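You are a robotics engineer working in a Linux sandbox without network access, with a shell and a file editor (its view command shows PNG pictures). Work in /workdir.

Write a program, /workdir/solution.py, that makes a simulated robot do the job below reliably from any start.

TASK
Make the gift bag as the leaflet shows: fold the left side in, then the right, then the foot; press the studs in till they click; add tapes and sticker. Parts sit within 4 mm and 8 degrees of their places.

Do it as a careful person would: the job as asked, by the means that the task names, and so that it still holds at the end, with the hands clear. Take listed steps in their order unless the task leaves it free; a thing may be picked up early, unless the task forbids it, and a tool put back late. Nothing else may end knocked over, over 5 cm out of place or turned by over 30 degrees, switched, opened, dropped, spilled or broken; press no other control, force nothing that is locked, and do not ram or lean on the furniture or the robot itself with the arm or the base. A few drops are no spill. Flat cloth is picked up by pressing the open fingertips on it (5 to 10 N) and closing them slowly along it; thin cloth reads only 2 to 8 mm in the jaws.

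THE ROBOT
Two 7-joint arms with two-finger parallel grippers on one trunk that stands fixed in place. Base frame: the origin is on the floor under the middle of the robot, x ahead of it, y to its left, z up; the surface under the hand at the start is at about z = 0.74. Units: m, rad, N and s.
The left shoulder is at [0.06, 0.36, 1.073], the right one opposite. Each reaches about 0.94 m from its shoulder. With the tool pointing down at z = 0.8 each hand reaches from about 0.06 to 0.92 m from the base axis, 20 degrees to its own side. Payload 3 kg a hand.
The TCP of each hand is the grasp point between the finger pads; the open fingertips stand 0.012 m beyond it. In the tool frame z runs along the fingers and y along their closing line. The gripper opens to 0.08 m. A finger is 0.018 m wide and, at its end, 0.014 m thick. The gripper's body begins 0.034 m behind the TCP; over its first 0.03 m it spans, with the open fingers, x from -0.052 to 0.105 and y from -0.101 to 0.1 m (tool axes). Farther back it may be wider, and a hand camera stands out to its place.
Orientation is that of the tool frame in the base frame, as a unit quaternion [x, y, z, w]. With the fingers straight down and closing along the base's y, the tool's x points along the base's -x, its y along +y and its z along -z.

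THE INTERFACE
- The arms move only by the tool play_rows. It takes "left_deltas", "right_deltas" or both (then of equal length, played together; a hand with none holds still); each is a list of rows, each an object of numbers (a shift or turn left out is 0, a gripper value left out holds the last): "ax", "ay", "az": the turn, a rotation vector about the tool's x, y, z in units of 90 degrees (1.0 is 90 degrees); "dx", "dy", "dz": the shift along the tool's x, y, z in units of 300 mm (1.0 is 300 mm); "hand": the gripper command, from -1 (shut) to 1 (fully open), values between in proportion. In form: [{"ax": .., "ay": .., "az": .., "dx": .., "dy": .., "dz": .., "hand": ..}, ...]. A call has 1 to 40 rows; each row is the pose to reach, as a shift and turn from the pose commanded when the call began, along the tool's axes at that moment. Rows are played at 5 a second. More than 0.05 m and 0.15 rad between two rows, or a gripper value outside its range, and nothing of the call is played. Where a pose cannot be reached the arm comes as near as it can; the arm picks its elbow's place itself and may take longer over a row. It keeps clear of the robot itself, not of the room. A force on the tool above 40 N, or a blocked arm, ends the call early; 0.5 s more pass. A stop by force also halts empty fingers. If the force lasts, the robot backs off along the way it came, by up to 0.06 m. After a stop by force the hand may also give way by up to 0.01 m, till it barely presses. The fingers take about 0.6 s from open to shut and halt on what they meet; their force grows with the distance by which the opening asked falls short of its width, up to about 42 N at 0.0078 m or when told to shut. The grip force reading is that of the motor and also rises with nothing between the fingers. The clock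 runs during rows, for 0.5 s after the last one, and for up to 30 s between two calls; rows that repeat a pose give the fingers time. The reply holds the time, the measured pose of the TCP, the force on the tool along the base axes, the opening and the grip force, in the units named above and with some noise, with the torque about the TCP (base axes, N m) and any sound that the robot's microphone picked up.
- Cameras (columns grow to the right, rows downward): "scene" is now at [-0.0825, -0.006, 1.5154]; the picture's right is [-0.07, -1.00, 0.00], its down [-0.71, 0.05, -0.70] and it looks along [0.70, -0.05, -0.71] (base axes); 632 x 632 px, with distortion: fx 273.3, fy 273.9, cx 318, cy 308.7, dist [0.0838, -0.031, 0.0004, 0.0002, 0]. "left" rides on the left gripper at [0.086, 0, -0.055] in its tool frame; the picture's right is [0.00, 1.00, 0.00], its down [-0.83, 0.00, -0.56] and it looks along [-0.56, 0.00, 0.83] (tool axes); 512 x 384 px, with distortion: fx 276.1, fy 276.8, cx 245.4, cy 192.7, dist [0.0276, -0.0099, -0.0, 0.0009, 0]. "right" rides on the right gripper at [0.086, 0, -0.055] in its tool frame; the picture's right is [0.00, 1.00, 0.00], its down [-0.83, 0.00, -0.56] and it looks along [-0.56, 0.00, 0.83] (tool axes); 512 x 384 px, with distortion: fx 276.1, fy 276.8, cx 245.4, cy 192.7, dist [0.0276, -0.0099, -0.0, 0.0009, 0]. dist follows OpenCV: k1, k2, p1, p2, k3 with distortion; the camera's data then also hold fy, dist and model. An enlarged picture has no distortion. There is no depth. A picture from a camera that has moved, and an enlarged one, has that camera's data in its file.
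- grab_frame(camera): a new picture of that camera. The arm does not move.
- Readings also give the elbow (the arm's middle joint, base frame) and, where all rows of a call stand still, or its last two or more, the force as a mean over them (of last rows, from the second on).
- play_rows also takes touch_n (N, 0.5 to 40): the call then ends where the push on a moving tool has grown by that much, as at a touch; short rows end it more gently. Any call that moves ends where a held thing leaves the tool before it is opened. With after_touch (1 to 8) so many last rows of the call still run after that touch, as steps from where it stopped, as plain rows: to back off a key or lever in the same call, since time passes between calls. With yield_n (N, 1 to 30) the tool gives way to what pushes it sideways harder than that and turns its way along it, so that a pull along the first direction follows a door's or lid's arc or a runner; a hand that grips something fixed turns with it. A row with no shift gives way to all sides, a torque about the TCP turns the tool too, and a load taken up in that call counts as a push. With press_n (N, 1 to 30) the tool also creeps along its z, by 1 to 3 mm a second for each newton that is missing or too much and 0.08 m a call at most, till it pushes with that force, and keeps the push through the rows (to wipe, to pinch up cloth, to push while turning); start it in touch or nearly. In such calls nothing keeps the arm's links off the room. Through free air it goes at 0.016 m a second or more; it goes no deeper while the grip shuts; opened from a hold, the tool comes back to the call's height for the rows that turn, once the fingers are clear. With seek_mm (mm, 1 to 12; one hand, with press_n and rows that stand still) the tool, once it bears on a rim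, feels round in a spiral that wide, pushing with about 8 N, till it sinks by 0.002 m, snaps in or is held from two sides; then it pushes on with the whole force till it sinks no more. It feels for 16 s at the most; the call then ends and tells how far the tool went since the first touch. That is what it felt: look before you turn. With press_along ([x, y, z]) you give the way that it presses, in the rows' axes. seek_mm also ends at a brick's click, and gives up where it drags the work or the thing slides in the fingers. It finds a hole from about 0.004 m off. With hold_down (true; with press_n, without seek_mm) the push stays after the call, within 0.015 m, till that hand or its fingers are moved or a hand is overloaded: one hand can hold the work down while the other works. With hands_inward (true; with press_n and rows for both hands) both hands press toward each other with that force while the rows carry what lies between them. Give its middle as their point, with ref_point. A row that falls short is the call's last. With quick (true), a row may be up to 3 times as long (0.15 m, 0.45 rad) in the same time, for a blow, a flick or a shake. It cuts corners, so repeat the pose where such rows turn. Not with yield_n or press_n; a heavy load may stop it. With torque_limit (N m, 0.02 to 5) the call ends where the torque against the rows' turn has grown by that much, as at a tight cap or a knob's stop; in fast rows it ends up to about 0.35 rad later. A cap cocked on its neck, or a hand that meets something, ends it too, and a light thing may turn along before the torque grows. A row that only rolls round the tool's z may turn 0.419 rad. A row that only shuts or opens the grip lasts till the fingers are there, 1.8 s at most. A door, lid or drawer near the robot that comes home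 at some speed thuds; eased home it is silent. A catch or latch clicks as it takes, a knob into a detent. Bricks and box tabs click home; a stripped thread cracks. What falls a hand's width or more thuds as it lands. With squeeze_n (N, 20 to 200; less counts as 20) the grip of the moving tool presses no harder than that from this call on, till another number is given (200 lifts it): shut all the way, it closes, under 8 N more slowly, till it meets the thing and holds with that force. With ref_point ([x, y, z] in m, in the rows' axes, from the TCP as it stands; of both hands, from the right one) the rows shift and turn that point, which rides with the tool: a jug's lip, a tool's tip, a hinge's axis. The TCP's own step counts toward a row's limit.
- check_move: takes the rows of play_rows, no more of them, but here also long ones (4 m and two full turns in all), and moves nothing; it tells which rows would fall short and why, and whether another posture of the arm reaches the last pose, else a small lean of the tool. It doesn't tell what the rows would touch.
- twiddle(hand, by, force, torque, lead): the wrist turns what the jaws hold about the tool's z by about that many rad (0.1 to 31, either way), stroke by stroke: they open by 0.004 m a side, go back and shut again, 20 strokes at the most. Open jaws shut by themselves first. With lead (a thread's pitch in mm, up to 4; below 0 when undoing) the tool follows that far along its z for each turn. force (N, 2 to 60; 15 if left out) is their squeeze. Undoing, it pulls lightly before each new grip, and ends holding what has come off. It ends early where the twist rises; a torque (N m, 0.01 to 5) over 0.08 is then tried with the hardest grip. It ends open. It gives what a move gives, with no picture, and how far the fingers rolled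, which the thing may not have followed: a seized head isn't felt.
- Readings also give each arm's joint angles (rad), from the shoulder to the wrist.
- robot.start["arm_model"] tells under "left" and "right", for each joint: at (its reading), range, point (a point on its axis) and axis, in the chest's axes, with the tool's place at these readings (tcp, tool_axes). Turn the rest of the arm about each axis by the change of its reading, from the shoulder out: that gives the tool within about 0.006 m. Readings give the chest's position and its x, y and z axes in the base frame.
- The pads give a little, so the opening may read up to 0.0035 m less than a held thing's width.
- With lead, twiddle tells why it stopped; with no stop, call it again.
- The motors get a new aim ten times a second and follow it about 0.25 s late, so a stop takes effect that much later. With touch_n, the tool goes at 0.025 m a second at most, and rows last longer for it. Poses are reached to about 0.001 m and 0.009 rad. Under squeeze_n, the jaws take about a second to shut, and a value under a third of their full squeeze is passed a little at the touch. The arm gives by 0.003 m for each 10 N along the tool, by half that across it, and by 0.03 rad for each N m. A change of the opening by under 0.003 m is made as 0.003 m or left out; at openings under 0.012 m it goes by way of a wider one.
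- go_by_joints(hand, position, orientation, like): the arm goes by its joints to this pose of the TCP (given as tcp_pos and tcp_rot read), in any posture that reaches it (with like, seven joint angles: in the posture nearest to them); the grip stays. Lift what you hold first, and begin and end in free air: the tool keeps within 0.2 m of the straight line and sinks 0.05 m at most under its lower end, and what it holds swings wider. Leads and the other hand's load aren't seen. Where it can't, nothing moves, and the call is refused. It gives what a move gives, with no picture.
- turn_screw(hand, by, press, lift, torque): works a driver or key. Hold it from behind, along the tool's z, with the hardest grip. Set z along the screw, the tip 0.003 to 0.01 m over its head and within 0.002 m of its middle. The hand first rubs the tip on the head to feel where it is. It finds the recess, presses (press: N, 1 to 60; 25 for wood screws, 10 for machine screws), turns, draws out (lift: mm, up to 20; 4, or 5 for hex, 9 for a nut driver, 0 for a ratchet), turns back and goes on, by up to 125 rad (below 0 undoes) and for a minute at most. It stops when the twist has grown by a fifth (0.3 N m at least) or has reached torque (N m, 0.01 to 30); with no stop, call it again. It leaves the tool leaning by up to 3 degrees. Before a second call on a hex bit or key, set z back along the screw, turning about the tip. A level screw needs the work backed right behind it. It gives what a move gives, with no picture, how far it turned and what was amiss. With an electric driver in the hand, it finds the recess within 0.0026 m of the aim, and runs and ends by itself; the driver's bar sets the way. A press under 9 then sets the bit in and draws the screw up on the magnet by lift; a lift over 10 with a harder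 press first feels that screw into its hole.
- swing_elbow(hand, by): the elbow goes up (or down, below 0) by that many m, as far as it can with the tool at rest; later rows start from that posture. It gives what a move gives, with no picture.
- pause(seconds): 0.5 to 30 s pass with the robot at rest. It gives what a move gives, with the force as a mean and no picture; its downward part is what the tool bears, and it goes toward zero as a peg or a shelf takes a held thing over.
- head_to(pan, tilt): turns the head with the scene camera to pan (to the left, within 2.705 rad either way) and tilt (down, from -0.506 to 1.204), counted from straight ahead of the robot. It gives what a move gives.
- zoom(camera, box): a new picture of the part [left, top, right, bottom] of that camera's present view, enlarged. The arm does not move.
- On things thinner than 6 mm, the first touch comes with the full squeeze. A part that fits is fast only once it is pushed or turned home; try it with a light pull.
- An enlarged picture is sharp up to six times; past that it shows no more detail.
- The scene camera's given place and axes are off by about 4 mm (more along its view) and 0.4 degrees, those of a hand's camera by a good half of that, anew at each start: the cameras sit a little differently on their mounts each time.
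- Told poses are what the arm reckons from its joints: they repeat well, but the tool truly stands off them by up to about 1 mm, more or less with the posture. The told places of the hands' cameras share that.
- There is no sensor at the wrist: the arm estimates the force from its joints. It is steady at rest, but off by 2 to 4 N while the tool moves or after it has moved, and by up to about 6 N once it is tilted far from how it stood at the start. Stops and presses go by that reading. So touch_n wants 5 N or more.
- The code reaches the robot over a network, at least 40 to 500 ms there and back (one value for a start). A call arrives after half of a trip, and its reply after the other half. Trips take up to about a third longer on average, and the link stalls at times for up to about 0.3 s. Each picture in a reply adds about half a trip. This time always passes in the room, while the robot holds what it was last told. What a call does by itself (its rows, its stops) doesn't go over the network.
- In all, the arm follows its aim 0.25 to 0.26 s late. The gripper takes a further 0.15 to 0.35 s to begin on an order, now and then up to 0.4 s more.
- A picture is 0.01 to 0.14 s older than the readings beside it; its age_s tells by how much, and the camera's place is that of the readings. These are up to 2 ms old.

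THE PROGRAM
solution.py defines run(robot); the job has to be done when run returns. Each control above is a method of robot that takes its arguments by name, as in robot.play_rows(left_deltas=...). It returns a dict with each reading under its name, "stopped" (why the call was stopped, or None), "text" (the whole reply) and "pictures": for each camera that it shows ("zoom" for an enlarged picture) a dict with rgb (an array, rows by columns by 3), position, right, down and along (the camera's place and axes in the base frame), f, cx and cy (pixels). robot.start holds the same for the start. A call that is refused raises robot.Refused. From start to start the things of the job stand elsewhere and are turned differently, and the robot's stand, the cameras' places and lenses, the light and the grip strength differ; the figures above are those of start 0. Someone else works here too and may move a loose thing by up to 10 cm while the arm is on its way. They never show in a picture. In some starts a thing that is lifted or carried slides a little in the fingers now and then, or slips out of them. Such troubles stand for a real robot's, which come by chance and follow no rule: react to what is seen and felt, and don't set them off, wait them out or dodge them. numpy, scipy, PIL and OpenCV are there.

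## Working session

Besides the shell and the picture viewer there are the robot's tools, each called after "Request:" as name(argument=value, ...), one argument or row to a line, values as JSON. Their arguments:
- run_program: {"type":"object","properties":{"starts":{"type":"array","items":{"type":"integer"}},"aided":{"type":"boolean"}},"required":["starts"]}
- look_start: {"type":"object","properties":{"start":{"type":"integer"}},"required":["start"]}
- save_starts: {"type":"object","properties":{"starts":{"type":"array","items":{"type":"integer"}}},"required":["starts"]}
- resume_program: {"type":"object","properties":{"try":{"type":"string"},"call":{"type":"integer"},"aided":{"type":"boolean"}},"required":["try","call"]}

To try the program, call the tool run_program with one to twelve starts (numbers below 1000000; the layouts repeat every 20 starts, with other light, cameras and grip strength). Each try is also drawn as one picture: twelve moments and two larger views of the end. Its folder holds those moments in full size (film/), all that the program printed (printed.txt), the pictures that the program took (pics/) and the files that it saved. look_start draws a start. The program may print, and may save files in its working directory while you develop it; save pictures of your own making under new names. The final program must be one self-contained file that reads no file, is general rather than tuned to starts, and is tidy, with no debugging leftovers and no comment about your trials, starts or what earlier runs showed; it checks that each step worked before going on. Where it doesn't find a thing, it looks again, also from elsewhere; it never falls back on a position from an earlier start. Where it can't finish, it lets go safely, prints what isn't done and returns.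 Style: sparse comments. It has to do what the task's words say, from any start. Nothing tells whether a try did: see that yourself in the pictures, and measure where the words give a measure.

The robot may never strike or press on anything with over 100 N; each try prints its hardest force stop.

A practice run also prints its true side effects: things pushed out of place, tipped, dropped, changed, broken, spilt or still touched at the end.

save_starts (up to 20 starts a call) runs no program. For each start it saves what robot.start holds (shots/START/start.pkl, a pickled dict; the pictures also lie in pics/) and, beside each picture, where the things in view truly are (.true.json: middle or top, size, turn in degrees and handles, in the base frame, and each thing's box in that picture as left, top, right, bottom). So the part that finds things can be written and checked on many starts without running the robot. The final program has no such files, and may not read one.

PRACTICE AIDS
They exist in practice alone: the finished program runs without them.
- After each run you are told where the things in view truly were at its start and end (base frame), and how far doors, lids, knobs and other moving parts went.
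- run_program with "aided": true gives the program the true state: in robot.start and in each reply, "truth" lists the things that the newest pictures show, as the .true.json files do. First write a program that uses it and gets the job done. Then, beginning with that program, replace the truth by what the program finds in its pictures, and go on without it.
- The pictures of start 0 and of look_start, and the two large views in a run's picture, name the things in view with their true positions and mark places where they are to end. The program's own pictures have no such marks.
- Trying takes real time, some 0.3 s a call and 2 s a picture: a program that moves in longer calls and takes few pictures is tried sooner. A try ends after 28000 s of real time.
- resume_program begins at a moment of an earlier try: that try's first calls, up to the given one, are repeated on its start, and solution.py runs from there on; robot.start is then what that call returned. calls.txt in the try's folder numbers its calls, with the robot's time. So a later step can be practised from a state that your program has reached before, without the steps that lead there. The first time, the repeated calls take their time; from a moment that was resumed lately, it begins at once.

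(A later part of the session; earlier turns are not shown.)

```bash
cd /workdir; wc -l src/*.py; cat src/70_studs.py
```

```text
  150 src/10_math.py
  174 src/20_view.py
  195 src/30_sheet.py
  139 src/35_parts.py
  207 src/40_arm.py
  214 src/50_table.py
  176 src/55_loose.py
  102 src/60_fold.py
   73 src/70_studs.py
  235 src/80_tapes.py
 1665 total


# ---------------------------------------------------------------- setting the studs

class StudSetter(Folder):
    def find_stud(self):
        """The place of a loose stud; where the head shows none, the hand's camera looks round."""
        if not self.studs:
            self.survey()
        for u, v in product((-0.25, 0.0, -0.42, 0.22), (0.0, 0.12)):
            if self.studs:
                break
            for view in self.looks(self.left, self.sheet.at(u, v), 0.32, (-1.3, 1.3), width=WIDE):
                self.note_studs(view, 0.2)
        if not self.studs:
            raise Trouble("no loose stud is to be seen")
        foot = self.sheet.at(*STUD_PLACES[0])
        self.sought.append(min(self.studs, key=lambda place: apart(place, foot) + sum(apart(place, old) < 0.02 for old in self.sought)))
        return self.sought[-1]

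    def fetch_stud(self):
        """Ends with a stud held straight, pin down."""
        place = self.find_stud()
        for _ in range(7):
            self.pick(self.examine(place))
            if abs(self.righting_pitch()) < rad(7) and abs(self.picker.aim.axes[2, 0]) < 0.05:
                return
            place = self.set_aside()
        raise Trouble("the stud won't stand upright")

    def stud_pose(self, place, head=(0, 0, STUD_DEPTH)):
        """The pose in which a held stud's pin meets the socket."""
        return placing(head, pointing(self.sheet.yaw + np.pi / 2), self.sheet.at(*place, 0.0107))

    def stud_needs(self):
        hands = [(self.left, self.stud_pose(place), STUD_WIDTH) for place in STUD_PLACES]
        return [self.sheet], hands, self.sheet.points(3, 0.9 * Sheet.PANEL)

    def push_home(self, touch):
        """Pushes harder by steps till it clicks. Tells whether it did."""
        arm, clicks, depth = self.picker, self.rig.clicks, 0.007
        arm.move(touch + Z * 0.014, touch + Z * 0.003, step=0.003)
        idle = arm.load
        try:
            while self.rig.clicks == clicks and depth < 0.02 and arm.load - idle < 34:
                arm.move(touch + Z * -depth, step=0.002)
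                depth += 0.002
        except Trouble:
            pass
        arm.move(touch + Z * -0.001, step=0.004)
        return self.rig.clicks > clicks

    def set_stud(self, place):
        self.make_room(self.stud_needs)
        self.fetch_stud()
        self.carry(self.stud_pose(place, self.held.centre) + Z * 0.018)
        self.refit([self.picture(self.picker.side)])
        if not self.holds_stud():
            raise Trouble("the stud slipped out")
        clicked = self.push_home(self.stud_pose(place, self.held.centre))
        self.release_stud()
        if not clicked:
            stud = self.examine(self.sheet.at(*place, 0.01))
            if apart(stud.centre, self.sheet.at(*place)) > 0.003 or stud.tilt > rad(12):
                raise Trouble("the stud missed its socket")
            top = placing(Z * TIP, pointing(), stud.centre + Z * 0.005)
            self.travel(self.picker, top + Z * 0.03, 0.0)
            clicked = self.push_home(top)
            self.picker.move(top + Z * 0.05)
            if not clicked:
                raise Trouble("the stud doesn't click")
            self.studs.pop()
        self.filled.append(place)
```

```bash
cd /workdir; cat src/55_loose.py
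```

```text
# ---------------------------------------------------------------- loose studs

STUD_WIDTH = 0.024
# Where the head of an upright stud sits beyond the TCP: as deep in the jaws as lets it reach its socket.
STUD_DEPTH = 0.006


class Tidier(Workplace):
    def examine(self, near):
        """Looks closely at a stud from two sides or more, with the hand that is to take it."""
        above = placing(Z * TIP, pointing(), near)
        arm = self.picker = self.left if self.left.slack(above) > min(0.03, self.right.slack(above)) else self.right
        self.studs = [place for place in self.studs if apart(place, near) > 0.012] + [near]
        views, places, screens = [], [], self.sheet.boxes()[:3] + list(self.fixtures.values())
        for _ in self.viewpoints(arm, near, 0.19, arm.sign * np.array([0.0, -1.3, 1.3, -2.5]), STUD_WIDTH):
            view = self.picture(arm.side, square(near, 0.04), 0.04)
            found = [place for place, _ in gold_patches(view, near[2], 0.4) if apart(place, near) < 0.035]
            if found:
                views, places = views[-2:] + [view], places[-2:] + [min(found, key=lambda place: apart(place, near))]
                near = self.studs[-1] = crossing([view.eye.at for view in views], places, near)
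                stud = fit_stud(views, near, screens) if len(views) > 1 else None
                if stud:
                    self.studs[-1] = stud.centre
                    return self.at_rest(stud)
            elif depth_in(self.table, near) < 0 or clearance(screens, near[None]) > 0.04:
                break
        self.free_from_sheet(Stud(near))
        raise Trouble("the stud isn't to be seen there")

    def at_rest(self, stud):
        """Rounds a stud's tilt and height to those at which it can lie on a level."""
        tilt = min(RESTING_TILTS, key=lambda tilt: abs(tilt - stud.tilt))
        if abs(tilt - stud.tilt) > rad(13) or self.on_flap(stud):
            return stud
        stud = Stud(stud.centre, Z * np.cos(tilt) + heading(azimuth(stud.axis)) * np.sin(tilt))
        floor = self.table_z + 0.001 * (depth_in(self.sheet.faces()[3], stud.centre) > 0)
        rise = stud.centre[2] - stud.extent(-Z) - floor
        return Stud(stud.centre - Z * rise * (abs(rise) < 0.0025), stud.axis)

    def on_flap(self, stud):
        spots = [(box, box.pose.local(stud.centre)) for box, angle in zip(self.sheet.boxes(), self.sheet.angles) if angle < 1.0]
        return any(np.all((spot > box.low + 0.002 * Z) & (spot < box.high + 0.012 * Z)) for box, spot in spots)

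    def grasp_plan(self, stud, clutter=NO_POINTS):
        """The best pose in which to take a stud by its head, and the room that it leaves."""
        arm = self.picker
        if abs(stud.axis[2]) > 0.999:
            yaws = [(yaw, 0.0005 * abs(yaw)) for yaw in arm.sign * np.arange(-30, 13) * np.pi / 24]
        else:
            yaws = [(azimuth(-stud.axis), 0.0), (azimuth(stud.axis), 0.005)]
        cloud = np.vstack([self.obstacles(but=stud.centre), surface(self.sheet.boxes()[:3], 0.006), clutter])
        cloud = cloud[(cloud[:, 2] > stud.centre[2] - 0.005) & (np.linalg.norm(cloud - stud.centre, axis=1) < 0.25)]
        # The wrist can turn a fallen stud farthest if it takes it off the middle and with the camera low.
        best_across, best_pitch = -0.0025 * (stud.tilt > rad(20)), rad(-15) * (stud.tilt > rad(60))
        options = []
        for (yaw, penalty), pitch, across in product(yaws, rad([0, -8, 8, -15, 15, -24, 24]), (-0.004, -0.0025, 0, 0.0025, 0.004)):
            below = stud.extent(-Z) - 0.0009 - (0.009 + np.sign(pitch) * across) * abs(np.sin(pitch))
            depth = max(STUD_DEPTH, TIP - below / np.cos(pitch))
            penalty += 0.02 * abs(pitch - best_pitch) + 0.6 * abs(across - best_across) + (depth - STUD_DEPTH)
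            options.append((penalty, placing((across, 0, depth), pointing(yaw, pitch), stud.centre)))
        best, least = None, np.inf
        for penalty, pose in sorted(options, key=lambda option: option[0]):
            if penalty < least and arm.can_turn(pose):
                boxes = hand_boxes(pose, STUD_WIDTH) + hand_boxes(pose + pose.axes[:, 2] * -0.02, STUD_WIDTH)
                room = min(arm.slack(pose), clearance(boxes, cloud))
                cost = penalty + np.interp(room, (-1.0, 0.002, 0.008), (4.0, 0.005, 0.0))
                if cost < least:
                    best, least = (pose, room), cost
        if best is None:
            raise Trouble("the hand can't turn to the stud")
        return best

    def pick(self, stud):
        pose, room = self.grasp_plan(stud)
        if room < 0.001 and self.free_from_sheet(stud):
            stud = self.examine(stud.centre)
            pose, room = self.grasp_plan(stud)
        arm, back = self.picker, -pose.axes[:, 2]
        self.travel(arm, pose + back * 0.055, STUD_WIDTH, 0.06)
        view = self.picture(arm.side, margin=0.02)
        if not any(apart(place, stud.centre) < 0.005 for place, _ in gold_patches(view, stud.centre[2], 0.3)):
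            raise Trouble("the stud has gone")
        arm.move(pose + back * 0.015, step=0.02)
        idle = arm.load
        arm.move(pose, step=0.0025)
        if arm.load - idle > 9.0:
            raise Trouble("the fingers bear on something beside the stud")
        arm.grip(0.0)
        self.studs = [place for place in self.studs if apart(place, stud.centre) > 0.012]
        self.held = Stud(pose.local(stud.centre) * (1, 0, 1), stud.axis @ pose.axes * (1, 0, 1))
        arm.lift(back, 0.05 if room < 0.005 or self.on_flap(stud) else 0.008)
        if not self.holds_stud():
            raise Trouble("the fingers missed the stud")
        if self.on_flap(stud) and not self.sheet_in_place(arm):
            arm.move(pose, step=0.006)
            self.release_stud()
            raise Trouble("the stud is caught in the flap")

    def carry(self, pose):
        """Takes the held stud to a pose, low over the table so that it can't fall far."""
        self.rig.travel({self.picker: pose}, self.everything(), self.table_z + 0.025, {}, 0.011)

    def release_stud(self):
        self.picker.grip(STUD_WIDTH)
        self.held = None
        self.picker.lift()

    def holds_stud(self):
        if not 0.008 < self.picker.width < 0.018:
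            self.held = None
        return self.held is not None

    def free_from_sheet(self, stud):
        """Drags the sheet off a stud that it hides or crowds. Tells whether it did."""
        if depth_in(self.sheet.faces()[3], stud.centre) > -0.02 or stud.centre[2] > self.table_z + 0.013:
            return False
        column = np.vstack([stud.centre + 0.02 * heading(k) + Z * h for k in np.arange(12) * np.pi / 6 for h in np.arange(5) / 100])
        shift, _, room = self.free_shift(self.obstacles(), [self.sheet], [], self.sheet.points(3, 0.5 * Sheet.PANEL), column)
        if room > 0.005 or not shift.any():
            return False
        self.drag(shift)
        return True

    def righting_pitch(self):
        """The tool's pitch at which the held stud stands upright."""
        return wrap(np.arctan2(self.held.axis[0], -self.held.axis[2]), rad(30))

    def set_aside(self, righting=True):
        """Sets the held stud firmly down on a free spot, as near to upright as the wrist can bring it. Gives the spot."""
        arm, held = self.picker, self.held
        pitches = [pitch for pitch in self.righting_pitch() - RESTING_TILTS if righting and rad(-33) < pitch < rad(75)]
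        pitch = min(pitches[0], rad(52)) if pitches else 0.0
        axes = pointing(arm.sign * np.pi / 2 if pitch > rad(26) else 0.0, pitch)
        height = self.table_z + Stud(Z, axes @ held.axis).extent(-Z) - 0.0017
        cloud, holder = self.everything(), self.fixtures.get("stud holder")
        remote = max(self.sheet.centre[1] + 0.3, holder.pose.at[1] + 0.07 if holder else 0.0)

        def cost(spot):
            pose = placing(held.centre, axes, spot)
            room = min(np.hypot(*(cloud - spot)[:, :2].T).min() - 0.035, depth_in(self.table, spot) - 0.08, arm.slack(pose) - 0.03,
                       clearance(hand_boxes(pose, STUD_WIDTH), cloud))
            return apart(spot, arm.aim.at) + 30 * max(0.015 - room, 0.0) + 3 * max(remote - spot[1], 0.0) + (not arm.can_turn(pose))

        spot = min((np.array([x, y, height]) for x, y in product(np.arange(0.36, 0.8, 0.02), np.arange(0.1, 0.45, 0.02))), key=cost)
        pose = placing(held.centre, axes, spot)
        self.carry(pose + Z * 0.01)
        arm.move(pose, step=0.002)
        self.release_stud()
        self.studs.append(spot + Z * 0.002)
        return self.studs[-1]

    def make_room(self, needs):
        """Clears studs away and drags the sheet till `needs()`, the last arguments of free_shift, are met."""
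        for _ in range(10):
            crowding = [place for place in self.studs if max(depth_in(face, place) for face in self.sheet.faces()) > -0.02]
            crowding.sort(key=lambda place: apart(place, self.sheet.centre))
            if not crowding:
                shift, cost, room = self.free_shift(self.obstacles(), *needs())
                if room > 0.01:
                    return
                if self.studs and cost > self.free_shift(self.fixed(), *needs())[1] + 0.08:
                    crowding = sorted(self.studs, key=lambda place: -self.free_shift(
                        np.vstack([self.fixed(), Stud(place).points()]), *needs())[1])
                elif np.linalg.norm(shift) > 0.008:
                    self.drag(shift)
                elif room > 0.002:
                    return
                else:
                    break
            if crowding:
                self.pick(self.examine(crowding[0]))
                self.set_aside()
                self.survey()
        raise Trouble("there is no room round the sheet")
```

```bash
cd /workdir; cat ins.py
```

```text
# ins.py TRY: each insertion: in-hand offset, sheet error, result
import sys,glob,re
for d in sorted(glob.glob('/workdir/runs/%s*'%sys.argv[1])):
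    L=open(d+'/log.txt').read().splitlines(); o=[]
    for i,l in enumerate(L):
        if 'push_home' in l:
            c=[x for x in L[max(i-5,0):i] if ' carry ' in x]; r=[x for x in L[max(i-4,0):i] if ' refit ' in x]; f='F' if any('40 N' in x for x in L[i-2:i]) else ''
            g=lambda x:','.join('%.0f'%float(v) for v in re.findall(r'-?[\d.]+',x))
            if r: o.append('%sS%s %s%s'%('h'+g(c[-1].split('carry')[1])+' ' if c else '',g(re.search(r'err \[(.*?)\]',r[-1])[1]) if 'err' in r[-1] else '?','OK' if 'True' in l else 'MISS',f))
            else: o.append('top '+l.split()[-1]+f)
    print(d.split('start')[1],' | '.join(o))
```

```bash
cd /workdir; cat src/10_math.py src/20_view.py
```

```text
"""Gift bag: fold the three flaps, press in the studs, add the tapes and the sticker."""
from functools import cached_property
from itertools import product

import cv2
import numpy as np
from scipy.spatial.transform import Rotation

X, Y, Z = np.eye(3)
NO_POINTS = np.zeros((0, 3))
rad, deg = np.radians, np.degrees

TABLE_Z = 0.74
WORK_AREA = np.array(list(product((0.22, 0.98), (-0.56, 0.52), [TABLE_Z])))

# The bag's frame: u to the right, v from the foot to the mouth.
HALF_U, HALF_V = 0.08, 0.11
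SIDE, FOOT, FOOT_TAPER = 0.092, 0.04, 0.006
LEFT_FLAP, RIGHT_FLAP, FOOT_FLAP = range(3)
FLAP_NAMES = ("left side", "right side", "foot")
HINGE_RISE = (0.0003, 0.001, 0.002)
OPEN_ANGLES = rad([20.0, 20.0, 32.0])
STUD_PLACES = ((0.0, -0.09), (-0.055, -0.09), (0.055, -0.09))
# Name, colour, length, width and place along v.
LABELS = (("first tape", "white", 0.06, 0.019, -0.035), ("second tape", "white", 0.06, 0.019, 0.08),
          ("sticker", "purple", 0.052, 0.03, 0.023))


class Trouble(Exception):
    """A step can't go on as planned."""


def unit(v):
    return np.asarray(v, float) / (np.linalg.norm(v) + 1e-12)


def turn(vector):
    return Rotation.from_rotvec(vector).as_matrix()


def heading(angle):
    return np.array([np.cos(angle), np.sin(angle), 0.0])


def azimuth(v):
    return np.arctan2(v[1], v[0])


def apart(a, b):
    """The level distance between two points."""
    return np.hypot(*(a - b)[:2])


def wrap(angle, centre=0.0):
    return centre + (angle - centre + np.pi) % (2 * np.pi) - np.pi


def ramp(x, low, high):
    return np.clip((x - low) / (high - low), 0.0, 1.0)


def nth(items, k):
    return items[min(k, len(items) - 1)]


def disc(size):
    return cv2.getStructuringElement(cv2.MORPH_ELLIPSE, (size, size))


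def blobs(mask, least=1):
    """The pixels (column, row) of each connected patch, largest first."""
    count, labels, stats, _ = cv2.connectedComponentsWithStats(mask.astype(np.uint8))
    order = sorted(range(1, count), key=lambda k: -stats[k, 4])
    return [np.argwhere(labels == k)[:, ::-1].astype(float) for k in order if stats[k, 4] >= least]


def depth_in(polygon, points):
    """How far each point lies inside a convex polygon."""
    polygon = np.asarray(polygon)[:, :2]
    edges = np.roll(polygon, -1, axis=0) - polygon
    normals = np.c_[-edges[:, 1], edges[:, 0]] / (np.linalg.norm(edges, axis=1, keepdims=True) + 1e-12)
    if np.sum(normals * (polygon.mean(0) - polygon)) < 0:
        normals = -normals
    return (np.asarray(points)[..., :2] @ normals.T - np.sum(normals * polygon, axis=1)).min(-1)


def crossing(eyes, points, guess):
    """Where the lines from the eyes through the points meet; near the guess where they leave it open."""
    across = [np.eye(3) - np.outer(ray, ray) for ray in map(unit, np.subtract(points, eyes))] + [0.01 * np.eye(3)]
    return np.linalg.solve(sum(across), sum(a @ point for a, point in zip(across, [*points, guess])))


def square(centre, half):
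    return centre + half * np.vstack([X, Y, -X, -Y])


def solve(misses, x, width, rounds=5):
    """Robust least squares. Misses and unknowns come in units of their spread; misses beyond `width` count little."""
    for _ in range(rounds):
        miss = misses(x)
        slopes = np.array([misses(x + 1e-3 * step) - miss for step in np.eye(len(x))]) / 1e-3
        weighted = slopes / (1 + (miss / width) ** 2) ** 1.5
        x = x - np.linalg.solve(weighted @ slopes.T + np.eye(len(x)), weighted @ miss + x)
    return x


class Pose:
    """A place with three axes (columns). Adding a vector shifts it."""

    def __init__(self, at, axes):
        self.at, self.axes = np.array(at, float), np.array(axes, float)

    def __add__(self, shift):
        return Pose(self.at + shift, self.axes)

    def world(self, points):
        return self.at + np.asarray(points) @ self.axes.T

    def local(self, points):
        return (points - self.at) @ self.axes

    def turn_to(self, other):
        return Rotation.from_matrix(self.axes.T @ other.axes).as_rotvec()


class Box:
    """A box between two corners in the axes of a pose."""

    def __init__(self, pose, low, high):
        self.pose, self.low, self.high = pose, np.minimum(low, high), np.maximum(low, high)

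    def points(self, spacing=1.0):
        counts = np.ceil((self.high - self.low) / spacing).astype(int) + 1
        lattice = np.array(list(product(*map(np.linspace, self.low, self.high, counts))))
        return self.pose.world(lattice[np.any(np.isclose(lattice, self.low) | np.isclose(lattice, self.high), axis=1)])

    def gap(self, cloud):
        """The distance to the nearest point of a cloud; below zero where that lies inside."""
        beyond = np.abs(self.pose.local(cloud) - (self.high + self.low) / 2) - (self.high - self.low) / 2
        return (np.linalg.norm(np.maximum(beyond, 0), axis=1) + np.minimum(beyond.max(1), 0)).min(initial=1.0)

    def blocks(self, eye, points, margin=0.0):
        """Which points it hides from an eye."""
        start, rays = self.pose.local(eye), (points - eye) @ self.pose.axes + 1e-12
        ends = np.sort([(self.low - margin - start) / rays, (self.high + margin - start) / rays], axis=0)
        return np.maximum(ends[0].max(-1), 0.0) < np.minimum(ends[1].min(-1), 1.0)


def clearance(boxes, cloud):
    return min(box.gap(cloud) for box in boxes)


# ---------------------------------------------------------------- pictures

def chroma(rgb):
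    """Greenness and warmth; neither changes in a shadow."""
    r, g, b = np.moveaxis(np.log(rgb + 5.0), -1, 0)
    return np.stack([g - (r + b) / 2, (r - b) / 2], -1)


class View:
    """A picture with its camera. Colours are told relative to the table's, as likenesses from 0 to 1."""

    def __init__(self, picture, camera, mount, tint=None):
        self.camera = camera
        self.rgb = np.asarray(picture["rgb"], np.float32)
        self.told = Pose(picture["position"], np.c_[picture["right"], picture["down"], picture["along"]])
        self.focal = np.array([picture["f"], picture.get("fy", picture["f"])])
        self.centre = np.array([picture["cx"], picture["cy"]]) - 0.5
        self.dist = np.asarray(picture.get("dist", np.zeros(5)), float)
        self.set_mount(mount)
        smooth = cv2.GaussianBlur(self.rgb, (0, 0), 0.7)
        colour, value = chroma(smooth), smooth.max(-1)
        self.tint, level = self._table_colour(colour[::3, ::3], value[::3, ::3], tint)
        self.green, self.warm = np.moveaxis(colour - self.tint, -1, 0).astype(np.float32)
        self.light = (value / level).astype(np.float32)
        self.hidden = np.zeros(value.shape, bool)

    @staticmethod
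    def _table_colour(colour, value, tint):
        colour, value = colour[value > 40], value[value > 40]
        if tint is None:
            greenish = colour[(colour[:, 0] > 0.13) & (colour[:, 0] < 0.32) & (np.abs(colour[:, 1]) < 0.3)]
            tint = np.median(greenish, axis=0) if len(greenish) else np.array([0.2, 0.0])
        for _ in range(3):
            near = np.linalg.norm(colour - tint, axis=1) < 0.05
            if near.sum() <= 0.03 * len(near):
                return tint, 0.6 * np.percentile(value, 80) if len(value) else 100.0
            tint = np.median(colour[near], axis=0)
        return tint, np.median(value[near])

    @cached_property
    def foreign(self):
        return ramp(np.hypot(np.minimum(self.green, 0.6 * self.green), 1.2 * self.warm), 0.06, 0.13)

    @cached_property
    def paper(self):
        return self.foreign * ramp(self.light, 0.3, 0.5)

    @cached_property
    def vivid(self):
        vivid = self.paper * ramp(np.hypot(self.green + 0.16, self.warm - 0.03), 0.15, 0.25)
        return cv2.morphologyEx(vivid, cv2.MORPH_CLOSE, disc(3))

    @cached_property
    def white(self):
        return np.maximum(self.foreign - self.vivid, 0) * ramp(self.light, 0.6, 0.9)

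    @cached_property
    def purple(self):
        return ramp(-self.green, 0.25, 0.4) * ramp(0.1 * -self.green - self.warm, 0.0, 0.08)

    @cached_property
    def strip(self):
        """White, purple or a blend of the two, in any light."""
        blend = ramp(-self.green, 0.16, 0.8)
        off = np.hypot(self.green + 0.16 + 0.64 * blend, self.warm - 0.04 + 0.28 * blend)
        return cv2.morphologyEx(1 - ramp(off, 0.13, 0.21), cv2.MORPH_OPEN, disc(5))

    @cached_property
    def wood(self):
        return ramp(self.warm, 0.12, 0.2) * ramp(0.2 - np.abs(self.green + 0.04), 0.0, 0.06)

    @cached_property
    def gold(self):
        return ramp(self.warm + 0.3 * self.green, 0.4, 0.56) * ramp(self.light, 0.15, 0.3)

    def set_mount(self, mount):
        self.eye = Pose(self.told.world(mount[:3]), self.told.axes @ turn(mount[3:]))

    def project(self, points):
        q = self.eye.local(points)
        x, y = np.clip(np.moveaxis(q[..., :2] / np.maximum(q[..., 2:], 1e-3), -1, 0), -1.7, 1.7)
        k1, k2, p1, p2, k3 = self.dist
        r2 = np.minimum(x * x + y * y, 2.9)
        gain = 1 + r2 * (k1 + r2 * (k2 + r2 * k3))
        return self.centre + self.focal * np.stack([x * gain + 2 * p1 * x * y + p2 * (r2 + 2 * x * x),
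                                                    y * gain + 2 * p2 * x * y + p1 * (r2 + 2 * y * y)], -1)

    def rays(self, pixels):
        flat = ((np.reshape(pixels, (-1, 1, 2)) - self.centre) / self.focal).astype(np.float64)
        flat = cv2.undistortPoints(flat, np.eye(3), self.dist)[:, 0]
        return np.c_[flat, np.ones(len(flat))] @ self.eye.axes.T

    def meet(self, rays, z):
        """Where rays from the camera meet a level."""
        return self.eye.at + rays * ((z - self.eye.at[2]) / np.minimum(rays[:, 2:], -1e-3))

    def scale(self, point):
        """Pixels to the metre at a point."""
        return self.focal[0] / max(self.eye.local(point)[2], 1e-3)

    def shows(self, pixels, margin=3):
        size = np.array(self.hidden.shape[::-1]) - 1
        columns, rows = np.clip(np.round(pixels), 0, size).astype(int).T
        return np.all((pixels >= margin) & (pixels <= size - margin), axis=-1) & ~self.hidden[rows, columns]

    @staticmethod
    def sample(image, pixels):
        pixels = pixels.astype(np.float32)
        return cv2.remap(image.astype(np.float32), pixels[..., 0], pixels[..., 1], cv2.INTER_LINEAR)

    def cover(self, solids, grow=0):
        """The pixels that convex solids, each given by points, cover."""
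        mask = np.zeros(self.hidden.shape, np.uint8)
        for points in solids:
            points = points[self.eye.local(points)[:, 2] > 0.02]
            if len(points) > 2:
                cv2.fillConvexPoly(mask, cv2.convexHull(np.round(self.project(points) * 8).astype(np.int32)), 1, shift=3)
        return cv2.dilate(mask, disc(2 * grow + 1)) > 0

    def normals(self, points, ahead, middles):
        """The pixels of points on outlines, and the normals there that lead away from the middles."""
        pixels = self.project(points)
        normals = (self.project(ahead) - pixels)[:, ::-1] * (1, -1)
        normals /= np.linalg.norm(normals, axis=1, keepdims=True) + 1e-9
        return pixels, normals * np.where(np.sum(normals * (pixels - self.project(middles)), axis=1) < 0, -1, 1)[:, None]

    def edges(self, likeness, pixels, normals, reach):
        """Seeks along each outward normal for where `likeness` ends. Gives the spots and which were found."""
        steps = np.arange(-2 * int(reach) - 8, 2 * int(reach) + 9) / 2
        lines = pixels[:, None] + normals[:, None] * steps[:, None]
        sideways = normals[:, None, ::-1] * (1, -1)
        like = sum(self.sample(likeness, lines + k * sideways) for k in (-1, 0, 1)) / 3
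        rgb = sum(self.sample(self.rgb, lines + k * sideways) ** 2.2 for k in (-1, 0, 1)) / 3e3
        n = len(steps) - 16
        contrast = sum(like[:, k:k + n] - like[:, 16 - k:16 - k + n] for k in range(7)) / 7
        best = np.argmax(contrast - 0.15 * np.abs(steps[8:-8]) / reach, axis=1)
        rows = np.arange(len(pixels))
        window = rgb[rows[:, None], best[:, None] + np.arange(17)]
        step = window[:, 13:].mean(1) - window[:, :4].mean(1)
        slope = np.maximum(np.einsum("nkc,nc->nk", np.diff(window[:, 2:15], axis=1), step), 0) ** 2 + 1e-6
        offset = steps[best + 8] + slope @ (np.arange(12) - 5.5) / slope.sum(1) / 2
        found = pixels + normals * offset[:, None]
        return found, (contrast[rows, best] > 0.55) & (np.abs(offset) < reach)

    def match(self, likeness, solids, centre, yaws, span, cell):
        """Slides the silhouette of some solids over the level of `centre`. Gives (score, place, yaw), best first."""
        shadows = [[(self.meet(centre + points @ turn(Z * yaw).T - self.eye.at, centre[2]) - centre)[:, :2] / cell
                    for points in solids] for yaw in yaws]
        half, slide = int(max(np.abs(part).max() for shadow in shadows for part in shadow)) + 6, int(span / cell)
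        steps = np.arange(-half - slide, half + slide + 1) * cell
        pixels = self.project(centre + X * steps[None, :, None] + Y * steps[:, None, None])
        like, fits = self.sample(likeness * ~self.hidden, pixels), self.sample((2 * likeness - 1) * ~self.hidden, pixels)
        found = []
        for yaw, shadow in zip(yaws, shadows):
            inner = np.zeros((2 * half + 1,) * 2, np.uint8)
            for part in shadow:
                cv2.fillConvexPoly(inner, cv2.convexHull(np.round((part + half) * 8).astype(np.int32)), 1, shift=3)
            outer, rim = cv2.dilate(inner, disc(9)) - inner, inner - cv2.erode(inner, disc(9))
            scores = (cv2.matchTemplate(fits, np.float32(inner / inner.sum() + rim / rim.sum()) / 2, cv2.TM_CCORR)
                      - cv2.matchTemplate(like, np.float32(outer / outer.sum()), cv2.TM_CCORR))
            _, score, _, spot = cv2.minMaxLoc(scores)
            found.append((score, centre + np.r_[np.array(spot) - slide, 0] * cell, yaw))
        return sorted(found, key=lambda item: -item[0])

    def find(self, likeness, solids, centre, yaw, span, swing, cell):
        """Matches coarsely, then finely. Gives the score and the pose."""
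        for coarse in (3, 1):
            step = np.clip(1.5 * coarse * cell / np.abs(np.vstack(solids)[:, :2]).max(), 0.01, 0.15)
            yaws = yaw + step * np.arange(-round(swing / step), round(swing / step) + 1)
            score, centre, yaw = self.match(likeness, solids, centre, yaws, span, coarse * cell)[0]
            span, swing = 16 * cell, 2 * step
        return score, Pose(centre, turn(Z * yaw))
```

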